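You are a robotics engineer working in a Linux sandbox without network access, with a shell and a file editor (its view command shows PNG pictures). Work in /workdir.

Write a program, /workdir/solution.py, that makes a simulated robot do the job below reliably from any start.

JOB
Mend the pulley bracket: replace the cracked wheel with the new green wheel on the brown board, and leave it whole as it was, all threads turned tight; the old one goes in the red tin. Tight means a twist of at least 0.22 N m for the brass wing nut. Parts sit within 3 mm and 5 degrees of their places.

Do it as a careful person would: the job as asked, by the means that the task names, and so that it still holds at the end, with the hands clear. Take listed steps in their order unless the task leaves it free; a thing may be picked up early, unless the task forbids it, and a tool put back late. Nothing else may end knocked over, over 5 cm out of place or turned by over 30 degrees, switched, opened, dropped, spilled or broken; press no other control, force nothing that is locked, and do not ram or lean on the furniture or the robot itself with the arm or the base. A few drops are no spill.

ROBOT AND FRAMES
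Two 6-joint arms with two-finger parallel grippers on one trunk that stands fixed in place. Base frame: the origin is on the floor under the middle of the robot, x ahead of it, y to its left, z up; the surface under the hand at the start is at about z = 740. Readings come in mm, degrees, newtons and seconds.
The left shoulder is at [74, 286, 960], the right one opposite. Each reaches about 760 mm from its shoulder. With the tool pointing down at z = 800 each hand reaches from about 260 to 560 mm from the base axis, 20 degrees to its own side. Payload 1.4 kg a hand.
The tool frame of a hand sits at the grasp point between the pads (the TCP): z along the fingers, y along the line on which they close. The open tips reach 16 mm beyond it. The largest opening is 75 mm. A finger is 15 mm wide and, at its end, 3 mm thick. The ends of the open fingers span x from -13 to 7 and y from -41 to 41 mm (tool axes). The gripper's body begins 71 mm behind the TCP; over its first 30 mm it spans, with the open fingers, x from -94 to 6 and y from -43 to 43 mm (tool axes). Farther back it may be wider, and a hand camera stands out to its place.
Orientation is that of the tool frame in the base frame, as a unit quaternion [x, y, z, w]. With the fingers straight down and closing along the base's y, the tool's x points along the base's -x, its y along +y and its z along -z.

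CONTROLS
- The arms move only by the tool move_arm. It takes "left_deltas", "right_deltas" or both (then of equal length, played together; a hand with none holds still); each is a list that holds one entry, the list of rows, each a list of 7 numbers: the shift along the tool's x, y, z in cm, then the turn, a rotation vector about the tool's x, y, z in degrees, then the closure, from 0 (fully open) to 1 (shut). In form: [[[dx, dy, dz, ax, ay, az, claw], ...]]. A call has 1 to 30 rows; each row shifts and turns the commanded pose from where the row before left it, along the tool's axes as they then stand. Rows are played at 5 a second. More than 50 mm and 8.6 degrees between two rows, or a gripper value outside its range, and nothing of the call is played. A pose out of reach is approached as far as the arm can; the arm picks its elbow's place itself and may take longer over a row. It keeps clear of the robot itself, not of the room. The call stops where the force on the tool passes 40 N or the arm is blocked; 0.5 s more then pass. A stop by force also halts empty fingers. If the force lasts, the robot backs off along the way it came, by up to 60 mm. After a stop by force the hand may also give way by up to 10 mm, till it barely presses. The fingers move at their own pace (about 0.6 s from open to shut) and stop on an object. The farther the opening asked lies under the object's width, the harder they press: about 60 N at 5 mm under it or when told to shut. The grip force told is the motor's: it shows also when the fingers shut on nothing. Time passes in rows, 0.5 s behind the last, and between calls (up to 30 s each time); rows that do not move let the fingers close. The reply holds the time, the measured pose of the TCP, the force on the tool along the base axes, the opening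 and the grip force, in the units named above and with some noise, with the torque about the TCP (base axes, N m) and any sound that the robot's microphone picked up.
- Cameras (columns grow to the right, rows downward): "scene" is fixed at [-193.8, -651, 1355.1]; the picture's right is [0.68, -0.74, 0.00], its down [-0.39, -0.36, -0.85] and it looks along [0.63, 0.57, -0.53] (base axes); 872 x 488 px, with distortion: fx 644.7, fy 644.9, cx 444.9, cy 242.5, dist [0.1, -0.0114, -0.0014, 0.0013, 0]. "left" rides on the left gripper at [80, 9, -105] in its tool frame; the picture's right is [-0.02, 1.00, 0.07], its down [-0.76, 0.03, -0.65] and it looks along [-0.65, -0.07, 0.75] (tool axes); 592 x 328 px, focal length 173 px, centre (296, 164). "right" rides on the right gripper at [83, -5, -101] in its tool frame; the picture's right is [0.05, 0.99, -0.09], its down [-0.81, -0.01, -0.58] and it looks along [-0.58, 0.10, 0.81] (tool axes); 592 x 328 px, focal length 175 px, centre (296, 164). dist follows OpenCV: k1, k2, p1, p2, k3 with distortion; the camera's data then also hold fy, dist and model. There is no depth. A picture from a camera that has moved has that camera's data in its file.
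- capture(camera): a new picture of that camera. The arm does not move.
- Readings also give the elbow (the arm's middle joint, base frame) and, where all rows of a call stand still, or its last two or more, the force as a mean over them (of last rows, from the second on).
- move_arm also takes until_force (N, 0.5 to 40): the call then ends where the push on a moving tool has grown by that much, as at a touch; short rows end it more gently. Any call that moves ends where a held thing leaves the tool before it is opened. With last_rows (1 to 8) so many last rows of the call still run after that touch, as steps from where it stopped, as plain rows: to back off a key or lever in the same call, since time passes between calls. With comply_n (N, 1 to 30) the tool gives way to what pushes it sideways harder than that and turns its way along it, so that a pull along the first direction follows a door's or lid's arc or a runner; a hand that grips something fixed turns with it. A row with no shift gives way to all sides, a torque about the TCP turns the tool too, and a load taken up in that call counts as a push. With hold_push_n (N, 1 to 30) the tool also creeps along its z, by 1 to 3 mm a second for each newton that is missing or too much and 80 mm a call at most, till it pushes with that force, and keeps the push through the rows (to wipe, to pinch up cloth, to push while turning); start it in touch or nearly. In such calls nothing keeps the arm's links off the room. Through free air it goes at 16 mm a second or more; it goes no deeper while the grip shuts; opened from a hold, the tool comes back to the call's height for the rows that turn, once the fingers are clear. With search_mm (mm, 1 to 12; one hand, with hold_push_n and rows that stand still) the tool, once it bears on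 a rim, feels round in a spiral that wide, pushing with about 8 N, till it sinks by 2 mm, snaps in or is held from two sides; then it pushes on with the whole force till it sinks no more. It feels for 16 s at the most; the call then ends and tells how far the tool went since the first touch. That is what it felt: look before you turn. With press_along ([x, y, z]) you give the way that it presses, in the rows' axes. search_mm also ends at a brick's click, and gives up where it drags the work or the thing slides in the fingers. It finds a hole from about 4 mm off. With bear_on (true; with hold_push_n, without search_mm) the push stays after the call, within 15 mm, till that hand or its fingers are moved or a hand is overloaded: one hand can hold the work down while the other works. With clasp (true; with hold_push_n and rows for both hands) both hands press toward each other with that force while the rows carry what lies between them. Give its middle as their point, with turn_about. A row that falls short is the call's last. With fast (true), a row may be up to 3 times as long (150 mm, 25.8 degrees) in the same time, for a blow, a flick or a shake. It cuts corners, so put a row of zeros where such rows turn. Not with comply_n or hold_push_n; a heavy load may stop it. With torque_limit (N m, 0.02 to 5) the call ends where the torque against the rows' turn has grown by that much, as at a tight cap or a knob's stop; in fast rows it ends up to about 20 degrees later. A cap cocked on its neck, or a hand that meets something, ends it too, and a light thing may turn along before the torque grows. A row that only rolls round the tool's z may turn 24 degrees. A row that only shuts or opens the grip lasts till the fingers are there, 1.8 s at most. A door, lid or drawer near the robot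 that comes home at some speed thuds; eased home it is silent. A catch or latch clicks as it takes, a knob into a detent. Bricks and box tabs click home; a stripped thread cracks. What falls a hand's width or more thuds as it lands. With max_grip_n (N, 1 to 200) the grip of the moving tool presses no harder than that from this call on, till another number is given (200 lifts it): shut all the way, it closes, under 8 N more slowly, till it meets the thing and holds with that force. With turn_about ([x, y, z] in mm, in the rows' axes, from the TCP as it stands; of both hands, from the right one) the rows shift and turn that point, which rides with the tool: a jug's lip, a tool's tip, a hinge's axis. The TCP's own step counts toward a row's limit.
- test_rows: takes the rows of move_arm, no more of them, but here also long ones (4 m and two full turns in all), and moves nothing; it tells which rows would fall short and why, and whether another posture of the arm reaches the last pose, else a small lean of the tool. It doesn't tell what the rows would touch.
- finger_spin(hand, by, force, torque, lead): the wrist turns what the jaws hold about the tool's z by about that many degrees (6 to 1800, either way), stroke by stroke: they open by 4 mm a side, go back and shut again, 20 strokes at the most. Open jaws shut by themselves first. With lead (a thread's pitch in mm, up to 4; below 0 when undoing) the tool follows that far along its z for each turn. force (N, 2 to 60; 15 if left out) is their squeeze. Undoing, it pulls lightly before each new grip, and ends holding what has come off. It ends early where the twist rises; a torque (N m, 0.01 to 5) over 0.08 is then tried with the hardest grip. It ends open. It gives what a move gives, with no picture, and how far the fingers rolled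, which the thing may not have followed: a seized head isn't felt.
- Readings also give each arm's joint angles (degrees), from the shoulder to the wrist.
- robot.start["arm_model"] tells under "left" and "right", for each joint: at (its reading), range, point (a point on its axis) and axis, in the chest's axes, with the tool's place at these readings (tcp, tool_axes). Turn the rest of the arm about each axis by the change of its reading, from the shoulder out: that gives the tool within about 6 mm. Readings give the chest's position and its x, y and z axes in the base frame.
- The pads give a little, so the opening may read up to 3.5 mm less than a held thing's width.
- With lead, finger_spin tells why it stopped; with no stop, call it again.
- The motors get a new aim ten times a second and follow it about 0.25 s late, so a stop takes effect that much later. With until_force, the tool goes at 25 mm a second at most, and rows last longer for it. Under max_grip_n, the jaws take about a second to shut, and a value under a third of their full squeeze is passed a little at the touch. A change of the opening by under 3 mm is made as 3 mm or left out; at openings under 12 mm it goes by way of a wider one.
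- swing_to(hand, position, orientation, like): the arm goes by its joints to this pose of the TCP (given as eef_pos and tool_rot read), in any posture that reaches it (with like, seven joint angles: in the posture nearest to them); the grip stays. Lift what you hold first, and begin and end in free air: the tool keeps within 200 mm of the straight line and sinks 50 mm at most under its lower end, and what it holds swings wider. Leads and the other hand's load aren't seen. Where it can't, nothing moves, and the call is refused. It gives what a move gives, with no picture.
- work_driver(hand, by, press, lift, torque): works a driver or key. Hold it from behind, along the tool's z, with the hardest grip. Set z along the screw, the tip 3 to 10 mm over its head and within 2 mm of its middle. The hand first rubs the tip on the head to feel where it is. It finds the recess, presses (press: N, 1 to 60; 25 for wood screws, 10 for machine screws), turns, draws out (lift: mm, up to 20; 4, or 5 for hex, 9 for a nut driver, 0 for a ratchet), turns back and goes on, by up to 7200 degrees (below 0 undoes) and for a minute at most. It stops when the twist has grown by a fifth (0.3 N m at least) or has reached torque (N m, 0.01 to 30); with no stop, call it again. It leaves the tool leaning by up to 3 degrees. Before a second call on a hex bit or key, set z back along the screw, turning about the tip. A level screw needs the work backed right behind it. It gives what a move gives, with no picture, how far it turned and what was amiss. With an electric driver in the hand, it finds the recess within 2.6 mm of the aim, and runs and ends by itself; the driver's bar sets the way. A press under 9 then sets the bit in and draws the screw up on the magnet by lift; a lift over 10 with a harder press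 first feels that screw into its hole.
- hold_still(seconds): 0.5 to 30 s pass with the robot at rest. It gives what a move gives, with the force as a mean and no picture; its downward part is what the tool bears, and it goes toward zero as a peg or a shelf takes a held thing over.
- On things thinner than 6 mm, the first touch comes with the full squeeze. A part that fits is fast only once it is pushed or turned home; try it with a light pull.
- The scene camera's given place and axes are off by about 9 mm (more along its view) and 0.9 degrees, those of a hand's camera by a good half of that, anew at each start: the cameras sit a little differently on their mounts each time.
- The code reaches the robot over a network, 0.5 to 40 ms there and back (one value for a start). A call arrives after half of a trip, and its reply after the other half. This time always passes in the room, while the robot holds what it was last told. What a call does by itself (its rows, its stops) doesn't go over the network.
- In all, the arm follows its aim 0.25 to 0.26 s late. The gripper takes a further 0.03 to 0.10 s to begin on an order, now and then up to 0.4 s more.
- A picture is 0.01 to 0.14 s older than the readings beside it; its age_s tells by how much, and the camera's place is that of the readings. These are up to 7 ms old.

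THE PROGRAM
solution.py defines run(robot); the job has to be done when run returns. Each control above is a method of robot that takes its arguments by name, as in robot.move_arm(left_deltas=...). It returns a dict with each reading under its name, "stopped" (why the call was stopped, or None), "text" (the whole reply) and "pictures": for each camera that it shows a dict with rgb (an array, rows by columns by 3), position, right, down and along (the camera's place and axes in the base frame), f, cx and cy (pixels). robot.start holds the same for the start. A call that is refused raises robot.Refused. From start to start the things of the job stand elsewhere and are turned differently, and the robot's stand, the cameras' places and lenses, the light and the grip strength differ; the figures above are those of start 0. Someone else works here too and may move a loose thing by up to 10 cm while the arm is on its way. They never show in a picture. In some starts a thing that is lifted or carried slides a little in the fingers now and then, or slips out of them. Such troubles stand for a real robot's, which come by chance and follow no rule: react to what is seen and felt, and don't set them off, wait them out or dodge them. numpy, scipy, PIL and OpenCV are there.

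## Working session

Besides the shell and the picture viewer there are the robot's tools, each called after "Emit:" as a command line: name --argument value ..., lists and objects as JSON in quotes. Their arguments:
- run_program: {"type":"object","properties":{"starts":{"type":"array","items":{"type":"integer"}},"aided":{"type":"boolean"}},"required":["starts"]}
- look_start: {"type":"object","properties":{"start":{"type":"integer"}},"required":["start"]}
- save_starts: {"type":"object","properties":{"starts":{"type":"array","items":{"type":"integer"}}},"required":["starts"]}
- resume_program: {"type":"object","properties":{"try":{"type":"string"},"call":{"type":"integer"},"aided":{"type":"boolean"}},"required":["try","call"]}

Start 0 reads:
time_s: 0.0
left_eef_pos: [270.4, 41.4, 974.1]
left_tool_rot: [0.002, 1.0, -0.002, 0.003]
left_wrist_force: [0.2, -0.4, -0.1]
left_ft_torque: [0.04, 0.01, 0.02]
left_opening: 74.9
left_grip_force: 0.0
left_joint angles: [45.5, 19.8, 0.0, 82.6, 77.3, 90.1, 45.3]
left_elbow: [137.1, 222.0, 1208.1]
right_eef_pos: [209.4, -511.3, 975.5]
right_tool_rot: [0.002, 1.0, -0.003, -0.001]
right_wrist_force: [0.0, -0.1, -0.8]
right_ft_torque: [-0.01, -0.01, 0.0]
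right_opening: 74.9
right_grip_force: 0.0
right_joint angles: [-47.3, 2.9, 0.0, 102.7, 74.1, 90.4, -47.1]
right_elbow: [82.0, -324.9, 1224.0]
chest position: [-0.1, 0.3, 960.1]
chest axes: [[1.0, -0.0004, 0.0], [0.0004, 1.0, 0.0], [0.0, 0.0, 1.0]]
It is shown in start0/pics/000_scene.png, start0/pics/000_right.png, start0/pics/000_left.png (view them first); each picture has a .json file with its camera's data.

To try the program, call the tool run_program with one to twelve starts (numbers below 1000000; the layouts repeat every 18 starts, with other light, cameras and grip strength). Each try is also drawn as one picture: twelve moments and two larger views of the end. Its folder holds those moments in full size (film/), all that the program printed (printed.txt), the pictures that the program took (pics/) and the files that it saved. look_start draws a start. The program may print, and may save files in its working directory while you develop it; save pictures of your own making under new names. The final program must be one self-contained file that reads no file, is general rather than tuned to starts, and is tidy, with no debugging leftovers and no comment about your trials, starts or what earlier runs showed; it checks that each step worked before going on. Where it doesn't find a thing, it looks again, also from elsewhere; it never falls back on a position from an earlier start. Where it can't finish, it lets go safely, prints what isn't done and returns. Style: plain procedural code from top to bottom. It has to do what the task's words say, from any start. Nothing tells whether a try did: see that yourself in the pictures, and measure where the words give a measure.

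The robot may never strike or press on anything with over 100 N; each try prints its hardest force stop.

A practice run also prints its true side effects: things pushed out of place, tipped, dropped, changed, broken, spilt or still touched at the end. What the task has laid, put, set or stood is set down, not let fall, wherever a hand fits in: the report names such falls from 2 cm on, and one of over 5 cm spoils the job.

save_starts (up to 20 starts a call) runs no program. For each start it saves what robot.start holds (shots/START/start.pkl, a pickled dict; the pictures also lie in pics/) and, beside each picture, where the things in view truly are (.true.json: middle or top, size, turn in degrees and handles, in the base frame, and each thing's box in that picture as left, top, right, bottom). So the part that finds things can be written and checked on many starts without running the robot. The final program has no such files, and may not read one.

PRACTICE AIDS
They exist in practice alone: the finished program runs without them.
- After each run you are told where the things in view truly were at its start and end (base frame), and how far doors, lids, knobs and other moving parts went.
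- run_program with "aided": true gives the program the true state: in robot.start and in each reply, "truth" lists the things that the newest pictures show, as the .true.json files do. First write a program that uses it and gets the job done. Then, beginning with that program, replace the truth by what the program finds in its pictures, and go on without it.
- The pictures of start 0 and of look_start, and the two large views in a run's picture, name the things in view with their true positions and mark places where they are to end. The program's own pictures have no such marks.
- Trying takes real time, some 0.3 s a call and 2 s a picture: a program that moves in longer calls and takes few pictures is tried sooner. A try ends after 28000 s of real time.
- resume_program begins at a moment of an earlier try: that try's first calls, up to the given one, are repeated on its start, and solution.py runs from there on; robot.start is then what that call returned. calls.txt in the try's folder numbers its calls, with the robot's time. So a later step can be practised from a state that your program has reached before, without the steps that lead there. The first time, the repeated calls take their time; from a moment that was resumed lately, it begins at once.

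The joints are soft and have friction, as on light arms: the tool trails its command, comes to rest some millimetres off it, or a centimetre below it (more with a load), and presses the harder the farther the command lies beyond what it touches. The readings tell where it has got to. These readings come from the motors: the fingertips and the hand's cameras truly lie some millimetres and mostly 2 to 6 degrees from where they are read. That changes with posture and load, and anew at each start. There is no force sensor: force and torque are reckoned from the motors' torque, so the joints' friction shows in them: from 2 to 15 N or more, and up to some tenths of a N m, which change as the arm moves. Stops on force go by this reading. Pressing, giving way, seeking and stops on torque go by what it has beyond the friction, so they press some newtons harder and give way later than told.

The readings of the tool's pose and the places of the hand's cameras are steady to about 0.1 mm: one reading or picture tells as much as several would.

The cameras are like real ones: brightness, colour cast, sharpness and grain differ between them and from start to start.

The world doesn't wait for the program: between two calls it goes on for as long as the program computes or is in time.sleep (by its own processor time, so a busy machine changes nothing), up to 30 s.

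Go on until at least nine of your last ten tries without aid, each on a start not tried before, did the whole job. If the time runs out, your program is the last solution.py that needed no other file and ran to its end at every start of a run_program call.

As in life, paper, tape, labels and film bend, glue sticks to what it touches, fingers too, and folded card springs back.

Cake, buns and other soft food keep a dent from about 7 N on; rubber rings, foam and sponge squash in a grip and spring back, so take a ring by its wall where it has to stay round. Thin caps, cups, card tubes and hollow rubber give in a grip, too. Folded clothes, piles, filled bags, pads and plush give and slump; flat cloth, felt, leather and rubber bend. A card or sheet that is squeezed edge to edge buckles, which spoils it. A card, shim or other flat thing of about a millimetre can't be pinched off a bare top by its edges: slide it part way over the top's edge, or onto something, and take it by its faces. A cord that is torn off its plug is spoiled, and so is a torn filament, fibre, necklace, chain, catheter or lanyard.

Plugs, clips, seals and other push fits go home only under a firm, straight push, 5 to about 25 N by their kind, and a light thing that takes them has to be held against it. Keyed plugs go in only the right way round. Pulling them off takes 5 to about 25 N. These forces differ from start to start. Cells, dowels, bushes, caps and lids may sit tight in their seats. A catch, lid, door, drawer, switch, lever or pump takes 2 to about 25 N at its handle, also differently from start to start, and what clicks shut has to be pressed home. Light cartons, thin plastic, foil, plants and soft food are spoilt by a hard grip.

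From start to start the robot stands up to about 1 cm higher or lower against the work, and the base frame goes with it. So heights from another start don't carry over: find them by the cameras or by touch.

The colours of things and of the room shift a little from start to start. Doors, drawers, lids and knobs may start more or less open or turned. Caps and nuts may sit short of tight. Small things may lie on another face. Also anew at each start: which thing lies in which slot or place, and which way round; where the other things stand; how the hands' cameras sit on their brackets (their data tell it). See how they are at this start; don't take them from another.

```bash
cd /workdir; ls -laR . | head -50; cat start0/pics/*.json; nproc; free -g; python3 -V
```

```text
.:
total 16
drwxr-xr-x  4 agent agent 4096 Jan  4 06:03 .
drwxr-xr-x 22 root  root  4096 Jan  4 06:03 ..
drwxr-xr-x  2 agent agent 4096 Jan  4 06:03 pics
drwxr-xr-x  3 agent agent 4096 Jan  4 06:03 start0

./pics:
total 8
drwxr-xr-x 2 agent agent 4096 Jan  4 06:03 .
drwxr-xr-x 4 agent agent 4096 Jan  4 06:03 ..

./start0:
total 12
drwxr-xr-x 3 agent agent 4096 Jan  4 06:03 .
drwxr-xr-x 4 agent agent 4096 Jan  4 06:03 ..
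drwxr-xr-x 2 agent agent 4096 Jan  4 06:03 pics

./start0/pics:
total 1136
drwxr-xr-x 2 agent agent   4096 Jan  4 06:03 .
drwxr-xr-x 3 agent agent   4096 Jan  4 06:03 ..
-rw-r--r-- 1 agent agent    195 Jan  1  1970 000_left.json
-rw-r--r-- 1 agent agent 278479 Jan  1  1970 000_left.png
-rw-r--r-- 1 agent agent    197 Jan  1  1970 000_right.json
-rw-r--r-- 1 agent agent 297500 Jan  1  1970 000_right.png
-rw-r--r-- 1 agent agent    274 Jan  1  1970 000_scene.json
-rw-r--r-- 1 agent agent 563903 Jan  1  1970 000_scene.png
{"position": [191.1, 49.4, 1079.6], "right": [0.0276, 0.9969, -0.0729], "down": [0.7534, 0.0272, 0.6569], "along": [0.6569, -0.073, -0.7505], "f": 173.0, "cx": 296.0, "cy": 164.0, "age_s": 0.016}{"position": [127.1, -515.8, 1076.6], "right": [-0.0455, 0.9955, 0.0837], "down": [0.8159, -0.0113, 0.578], "along": [0.5763, 0.0945, -0.8118], "f": 174.6, "cx": 296.0, "cy": 164.0, "age_s": 0.025}{"position": [-193.8, -651.0, 1355.1], "right": [0.6761, -0.7368, 0.0], "down": [-0.3899, -0.3578, -0.8485], "along": [0.6252, 0.5737, -0.5292], "f": 644.7, "cx": 444.9, "cy": 242.5, "fy": 644.9, "dist": [0.1, -0.0114, -0.0014, 0.0013, 0], "model": "radial", "age_s": 0.042}2
               total        used        free      shared  buff/cache   available
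Mem:               3           0           3           0           0           3
Swap:              0           0           0
Python 3.13.15
```

View /workdir/start0/pics/000_scene.png

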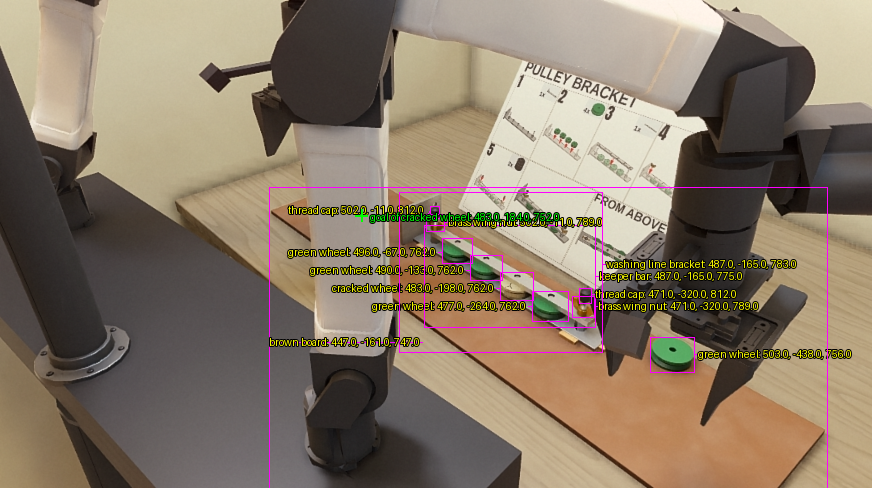

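View /workdir/start0/pics/000_left.png

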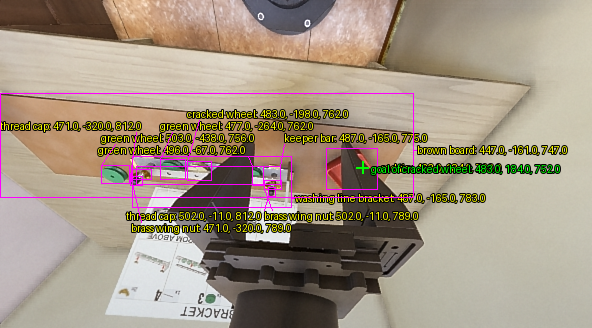

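View /workdir/start0/pics/000_right.png

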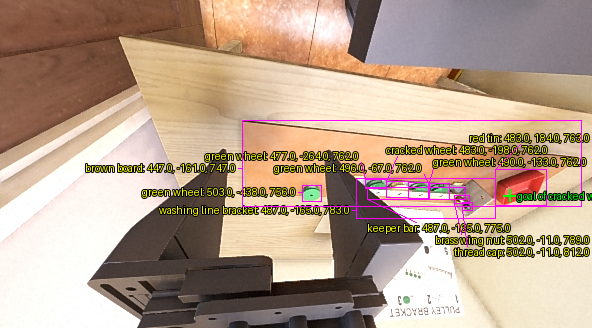

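Emit:
save_starts --starts '[0,1,2,3,4,5,6,7,8,9,10,11,12,13,14,15,16,17]'

```text
shots/0: start.pkl, pics/000_scene.true.json, pics/000_right.true.json, pics/000_left.true.json
shots/1: start.pkl, pics/000_scene.true.json, pics/000_right.true.json, pics/000_left.true.json
shots/2: start.pkl, pics/000_scene.true.json, pics/000_right.true.json, pics/000_left.true.json
shots/3: start.pkl, pics/000_scene.true.json, pics/000_right.true.json, pics/000_left.true.json
shots/4: start.pkl, pics/000_scene.true.json, pics/000_right.true.json, pics/000_left.true.json
shots/5: start.pkl, pics/000_scene.true.json, pics/000_right.true.json, pics/000_left.true.json
shots/6: start.pkl, pics/000_scene.true.json, pics/000_right.true.json, pics/000_left.true.json
shots/7: start.pkl, pics/000_scene.true.json, pics/000_right.true.json, pics/000_left.true.json
shots/8: start.pkl, pics/000_scene.true.json, pics/000_right.true.json, pics/000_left.true.json
shots/9: start.pkl, pics/000_scene.true.json, pics/000_right.true.json, pics/000_left.true.json
shots/10: start.pkl, pics/000_scene.true.json, pics/000_right.true.json, pics/000_left.true.json
shots/11: start.pkl, pics/000_scene.true.json, pics/000_right.true.json, pics/000_left.true.json
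shots/12: start.pkl, pics/000_scene.true.json, pics/000_right.true.json, pics/000_left.true.json
shots/13: start.pkl, pics/000_scene.true.json, pics/000_right.true.json, pics/000_left.true.json
shots/14: start.pkl, pics/000_scene.true.json, pics/000_right.true.json, pics/000_left.true.json
shots/15: start.pkl, pics/000_scene.true.json, pics/000_right.true.json, pics/000_left.true.json
shots/16: start.pkl, pics/000_scene.true.json, pics/000_right.true.json, pics/000_left.true.json
shots/17: start.pkl, pics/000_scene.true.json, pics/000_right.true.json, pics/000_left.true.json
```

```bash
cd /workdir; ls -R shots | head -30; ls pics | head; cat shots/0/pics/*true.json 2>/dev/null | head -c 8000
```

```text
shots:
0
1
10
11
12
13
14
15
16
17
2
3
4
5
6
7
8
9

shots/0:
pics
start.pkl

shots/0/pics:
000_left.json
000_left.png
000_left.true.json
000_right.json
000_right.png
{"time_s": 0.0, "things": [{"name": "green wheel", "centre": [496.0, -67.0, 762.0], "size": [52.0, 52.0, 16.0], "yaw": -96.0, "tilt": 0, "foot_top_z": [754.0, 770.0], "box": [252, 166, 263, 185]}, {"name": "green wheel", "centre": [490.0, -133.0, 762.0], "size": [52.0, 52.0, 16.0], "yaw": -96.0, "tilt": 0, "foot_top_z": [754.0, 770.0]}, {"name": "green wheel", "centre": [503.0, -438.0, 756.0], "size": [52.0, 52.0, 16.0], "yaw": -116.0, "tilt": 0, "foot_top_z": [748.0, 764.0], "box": [101, 165, 129, 183]}, {"name": "green wheel", "centre": [477.0, -264.0, 762.0], "size": [52.0, 52.0, 16.0], "yaw": -96.0, "tilt": 0, "foot_top_z": [754.0, 770.0], "box": [160, 159, 185, 179]}, {"name": "keeper bar", "centre": [487.0, -165.0, 775.0], "size": [344.0, 22.0, 8.0], "yaw": -96.0, "tilt": 0, "foot_top_z": [771.0, 779.0], "box": [136, 166, 280, 184]}, {"name": "brass wing nut", "centre": [502.0, -11.0, 789.0], "size":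 [40.0, 16.0, 20.0], "yaw": -96.0, "tilt": 0, "foot_top_z": [779.0, 799.0], "box": [264, 180, 281, 189]}, {"name": "thread cap", "centre": [502.0, -11.0, 812.0], "size": [15.0, 15.0, 17.0], "yaw": -96.0, "tilt": 0, "foot_top_z": [803.0, 820.0], "box": [268, 187, 275, 196]}, {"name": "brass wing nut", "centre": [471.0, -320.0, 789.0], "size": [40.0, 16.0, 20.0], "yaw": -96.0, "tilt": 0, "foot_top_z": [779.0, 799.0], "box": [131, 169, 151, 179]}, {"name": "thread cap", "centre": [471.0, -320.0, 812.0], "size": [15.0, 15.0, 17.0], "yaw": -96.0, "tilt": 0, "foot_top_z": [803.0, 820.0], "box": [130, 176, 142, 185]}, {"name": "cracked wheel", "centre": [483.0, -198.0, 762.0], "size": [52.0, 52.0, 16.0], "yaw": -96.0, "tilt": 0, "foot_top_z": [754.0, 770.0], "box": [187, 161, 211, 180]}, {"name": "red tin", "top": [483.0, 184.0, 752.0], "size": [100.0, 80.0], "yaw": 38.0}, {"name": "red tin", "centre": [483.0, 184.0, 763.0], "size": [110.0, 90.0, 30.0], "yaw": 38.0, "tilt": 0, "foot_top_z": [748.0, 778.0], "box": [326, 148, 377, 189]}, {"name": "washing line bracket", "centre": [487.0, -165.0, 783.0], "size": [390.0, 90.0, 70.0], "yaw": -96.0, "tilt": 0, "foot_top_z": [748.0, 818.0], "box": [132, 156, 291, 207]}, {"name": "brown board", "centre": [447.0, -161.0, 747.0], "size": [900.0, 220.0, 14.0], "yaw": -96.0, "tilt": 0, "foot_top_z": [740.0, 754.0], "box": [0, 93, 413, 197]}]}{"time_s": 0.0, "things": [{"name": "green wheel", "centre": [496.0, -67.0, 762.0], "size": [52.0, 52.0, 16.0], "yaw": -96.0, "tilt": 0, "foot_top_z": [754.0, 770.0], "box": [428, 183, 449, 199]}, {"name": "green wheel", "centre": [490.0, -133.0, 762.0], "size": [52.0, 52.0, 16.0], "yaw": -96.0, "tilt": 0, "foot_top_z": [754.0, 770.0], "box": [408, 182, 429, 198]}, {"name": "green wheel", "centre": [503.0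, -438.0, 756.0], "size": [52.0, 52.0, 16.0], "yaw": -116.0, "tilt": 0, "foot_top_z": [748.0, 764.0], "box": [302, 185, 321, 201]}, {"name": "green wheel", "centre": [477.0, -264.0, 762.0], "size": [52.0, 52.0, 16.0], "yaw": -96.0, "tilt": 0, "foot_top_z": [754.0, 770.0], "box": [365, 179, 386, 188]}, {"name": "keeper bar", "centre": [487.0, -165.0, 775.0], "size": [344.0, 22.0, 8.0], "yaw": -96.0, "tilt": 0, "foot_top_z": [771.0, 779.0], "box": [367, 187, 465, 199]}, {"name": "brass wing nut", "centre": [502.0, -11.0, 789.0], "size": [40.0, 16.0, 20.0], "yaw": -96.0, "tilt": 0, "foot_top_z": [779.0, 799.0], "box": [454, 195, 469, 203]}, {"name": "thread cap", "centre": [502.0, -11.0, 812.0], "size": [15.0, 15.0, 17.0], "yaw": -96.0, "tilt": 0, "foot_top_z": [803.0, 820.0], "box": [462, 202, 472, 210]}, {"name": "brass wing nut", "centre": [471.0, -320.0, 789.0], "size": [40.0, 16.0, 20.0], "yaw": -96.0, "tilt": 0, "foot_top_z": [779.0, 799.0]}, {"name": "thread cap", "centre": [471.0, -320.0, 812.0], "size": [15.0, 15.0, 17.0], "yaw": -96.0, "tilt": 0, "foot_top_z": [803.0, 820.0]}, {"name": "cracked wheel", "centre": [483.0, -198.0, 762.0], "size": [52.0, 52.0, 16.0], "yaw": -96.0, "tilt": 0, "foot_top_z": [754.0, 770.0], "box": [386, 181, 408, 197]}, {"name": "red tin", "top": [483.0, 184.0, 752.0], "size": [100.0, 80.0], "yaw": 38.0}, {"name": "red tin", "centre": [483.0, 184.0, 763.0], "size": [110.0, 90.0, 30.0], "yaw": 38.0, "tilt": 0, "foot_top_z": [748.0, 778.0], "box": [495, 169, 546, 205]}, {"name": "washing line bracket", "centre": [487.0, -165.0, 783.0], "size": [390.0, 90.0, 70.0], "yaw": -96.0, "tilt": 0, "foot_top_z": [748.0, 818.0], "box": [356, 178, 495, 218]}, {"name": "brown board", "centre": [447.0, -161.0, 747.0], "size": [900.0, 220.0, 14.0], "yaw":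 -96.0, "tilt": 0, "foot_top_z": [740.0, 754.0], "box": [242, 120, 581, 206]}]}{"time_s": 0.0, "things": [{"name": "green wheel", "centre": [496.0, -67.0, 762.0], "size": [52.0, 52.0, 16.0], "yaw": -96.0, "tilt": 0, "foot_top_z": [754.0, 770.0], "box": [442, 238, 472, 263]}, {"name": "green wheel", "centre": [490.0, -133.0, 762.0], "size": [52.0, 52.0, 16.0], "yaw": -96.0, "tilt": 0, "foot_top_z": [754.0, 770.0], "box": [470, 255, 502, 280]}, {"name": "green wheel", "centre": [503.0, -438.0, 756.0], "size": [52.0, 52.0, 16.0], "yaw": -116.0, "tilt": 0, "foot_top_z": [748.0, 764.0], "box": [650, 337, 694, 372]}, {"name": "green wheel", "centre": [477.0, -264.0, 762.0], "size": [52.0, 52.0, 16.0], "yaw": -96.0, "tilt": 0, "foot_top_z": [754.0, 770.0], "box": [532, 291, 568, 321]}, {"name": "keeper bar", "centre": [487.0, -165.0, 775.0], "size": [344.0, 22.0, 8.0], "yaw": -96.0, "tilt": 0, "foot_top_z": [771.0, 779.0], "box": [424, 225, 595, 327]}, {"name": "brass wing nut", "centre": [502.0, -11.0, 789.0], "size": [40.0, 16.0, 20.0], "yaw": -96.0, "tilt": 0, "foot_top_z": [779.0, 799.0], "box": [426, 214, 444, 231]}, {"name": "thread cap", "centre": [502.0, -11.0, 812.0], "size": [15.0, 15.0, 17.0], "yaw": -96.0, "tilt": 0, "foot_top_z": [803.0, 820.0], "box": [430, 206, 439, 218]}, {"name": "brass wing nut", "centre": [471.0, -320.0, 789.0], "size": [40.0, 16.0, 20.0], "yaw": -96.0, "tilt": 0, "foot_top_z": [779.0, 799.0], "box": [572, 296, 594, 317]}, {"name": "thread cap", "centre": [471.0, -320.0, 812.0], "size": [15.0, 15.0, 17.0], "yaw": -96.0, "tilt": 0, "foot_top_z": [803.0, 820.0], "box": [579, 288, 591, 303]}, {"name": "cracked wheel", "centre": [483.0, -198.0, 762.0], "size": [52.0, 52.0, 16.0], "yaw": -96.0, "tilt": 0, "foot_top_z": [754.0, 770.0], "box": [500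, 272, 533, 300]}, {"name": "red tin", "top": [483.0, 184.0, 752.0], "size": [100.0, 80.0], "yaw": 38.0}, {"name": "red tin", "centre": [483.0, 184.0, 763.0], "size": [110.0, 90.0, 30.0], "yaw": 38.0, "tilt": 0, "foot_top_z": [748.0, 778.0]}, {"name": "washing line bracket", "centre": [487.0, -165.0, 783.0], "size": [390.0, 90.0, 70.0], "yaw": -96.0, "tilt": 0, "foot_top_z": [748.0, 818.0], "box": [399, 192, 602, 352]}, {"name": "brown board", "centre": [447.0, -161.0, 747.0], "size": [900.0, 220.0, 14.0], "yaw": -96.0, "tilt": 0, "foot_top_z": [740.0, 754.0], "box": [269, 187, 827, 497]}]}
```

```bash
cd /workdir; mkdir -p tmp; cat > tmp/a.py <<'E'
import json,pickle,cv2,numpy as np
for s in range(18):
    th={}
    for c in ['scene','left','right']:
        for t in json.load(open(f'shots/{s}/pics/000_{c}.true.json'))['things']:
            if 'centre' in t: th[(t['name'],tuple(t['centre']))]=t
    print('---',s)
    for k,t in sorted(th.items()):
        print('  ',t['name'],t['centre'],t['size'],t['yaw'],t['tilt'])
d=pickle.load(open('shots/0/start.pkl','rb'))
for k,v in d.items():
    if k!='pictures': print(k,v)
im=cv2.imread('shots/0/pics/000_scene.png')
cv2.imwrite('tmp/v.png',cv2.resize(im[40:380,380:720],None,fx=3.5,fy=3.5,interpolation=cv2.INTER_CUBIC))
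E
python3 tmp/a.py
```

```text
--- 0
   brass wing nut [471.0, -320.0, 789.0] [40.0, 16.0, 20.0] -96.0 0
   brass wing nut [502.0, -11.0, 789.0] [40.0, 16.0, 20.0] -96.0 0
   brown board [447.0, -161.0, 747.0] [900.0, 220.0, 14.0] -96.0 0
   cracked wheel [483.0, -198.0, 762.0] [52.0, 52.0, 16.0] -96.0 0
   green wheel [477.0, -264.0, 762.0] [52.0, 52.0, 16.0] -96.0 0
   green wheel [490.0, -133.0, 762.0] [52.0, 52.0, 16.0] -96.0 0
   green wheel [496.0, -67.0, 762.0] [52.0, 52.0, 16.0] -96.0 0
   green wheel [503.0, -438.0, 756.0] [52.0, 52.0, 16.0] -116.0 0
   keeper bar [487.0, -165.0, 775.0] [344.0, 22.0, 8.0] -96.0 0
   red tin [483.0, 184.0, 763.0] [110.0, 90.0, 30.0] 38.0 0
   thread cap [471.0, -320.0, 812.0] [15.0, 15.0, 17.0] -96.0 0
   thread cap [502.0, -11.0, 812.0] [15.0, 15.0, 17.0] -96.0 0
   washing line bracket [487.0, -165.0, 783.0] [390.0, 90.0, 70.0] -96.0 0
--- 1
   brass wing nut [482.0, -305.0, 784.0] [40.0, 16.0, 20.0] -100.0 0
   brass wing nut [538.0, 0.0, 784.0] [40.0, 16.0, 20.0] -100.0 0
   brown board [470.0, -145.0, 741.0] [900.0, 220.0, 14.0] -100.0 0
   cracked wheel [504.0, -185.0, 756.0] [52.0, 52.0, 16.0] -100.0 0
   green wheel [492.0, -250.0, 756.0] [52.0, 52.0, 16.0] -100.0 0
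   green wheel [499.0, -508.0, 750.0] [52.0, 52.0, 16.0] -98.0 0
   green wheel [516.0, -120.0, 756.0] [52.0, 52.0, 16.0] -100.0 0
   green wheel [528.0, -55.0, 756.0] [52.0, 52.0, 16.0] -100.0 0
   keeper bar [510.0, -152.0, 770.0] [344.0, 22.0, 8.0] -100.0 0
   pulley bracket leaflet [725.0, -137.0, 867.0] [420.0, 193.0, 265.0] -106.0 0
   red tin [529.0, 200.0, 757.0] [110.0, 90.0, 30.0] -166.0 0
   thread cap [482.0, -305.0, 807.0] [15.0, 15.0, 17.0] -100.0 0
   thread cap [538.0, 0.0, 807.0] [15.0, 15.0, 17.0] -100.0 0
   washing line bracket [510.0, -152.0, 777.0] [390.0, 90.0, 70.0] -100.0 0
--- 2
   brass wing nut [531.0, -177.0, 783.0] [40.0, 16.0, 20.0] -92.0 0
   brass wing nut [539.0, 133.0, 783.0] [40.0, 16.0, 20.0] -92.0 0
   cracked wheel [534.0, -55.0, 756.0] [52.0, 52.0, 16.0] -92.0 0
   green wheel [477.0, -321.0, 750.0] [52.0, 52.0, 16.0] 142.0 0
   green wheel [532.0, -121.0, 756.0] [52.0, 52.0, 16.0] -92.0 0
   green wheel [536.0, 11.0, 756.0] [52.0, 52.0, 16.0] -92.0 0
   green wheel [538.0, 77.0, 756.0] [52.0, 52.0, 16.0] -92.0 0Traceback (most recent call last):
  File "/workdir/tmp/a.py", line 9, in <module>
    print('  ',t['name'],t['centre'],t['size'],t['yaw'],t['tilt'])
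                                     ~^^^^^^^^
KeyError: 'size'
```

View /workdir/tmp/v.png

```text
The path /workdir/tmp/v.png does not exist. Please provide a valid path.
```

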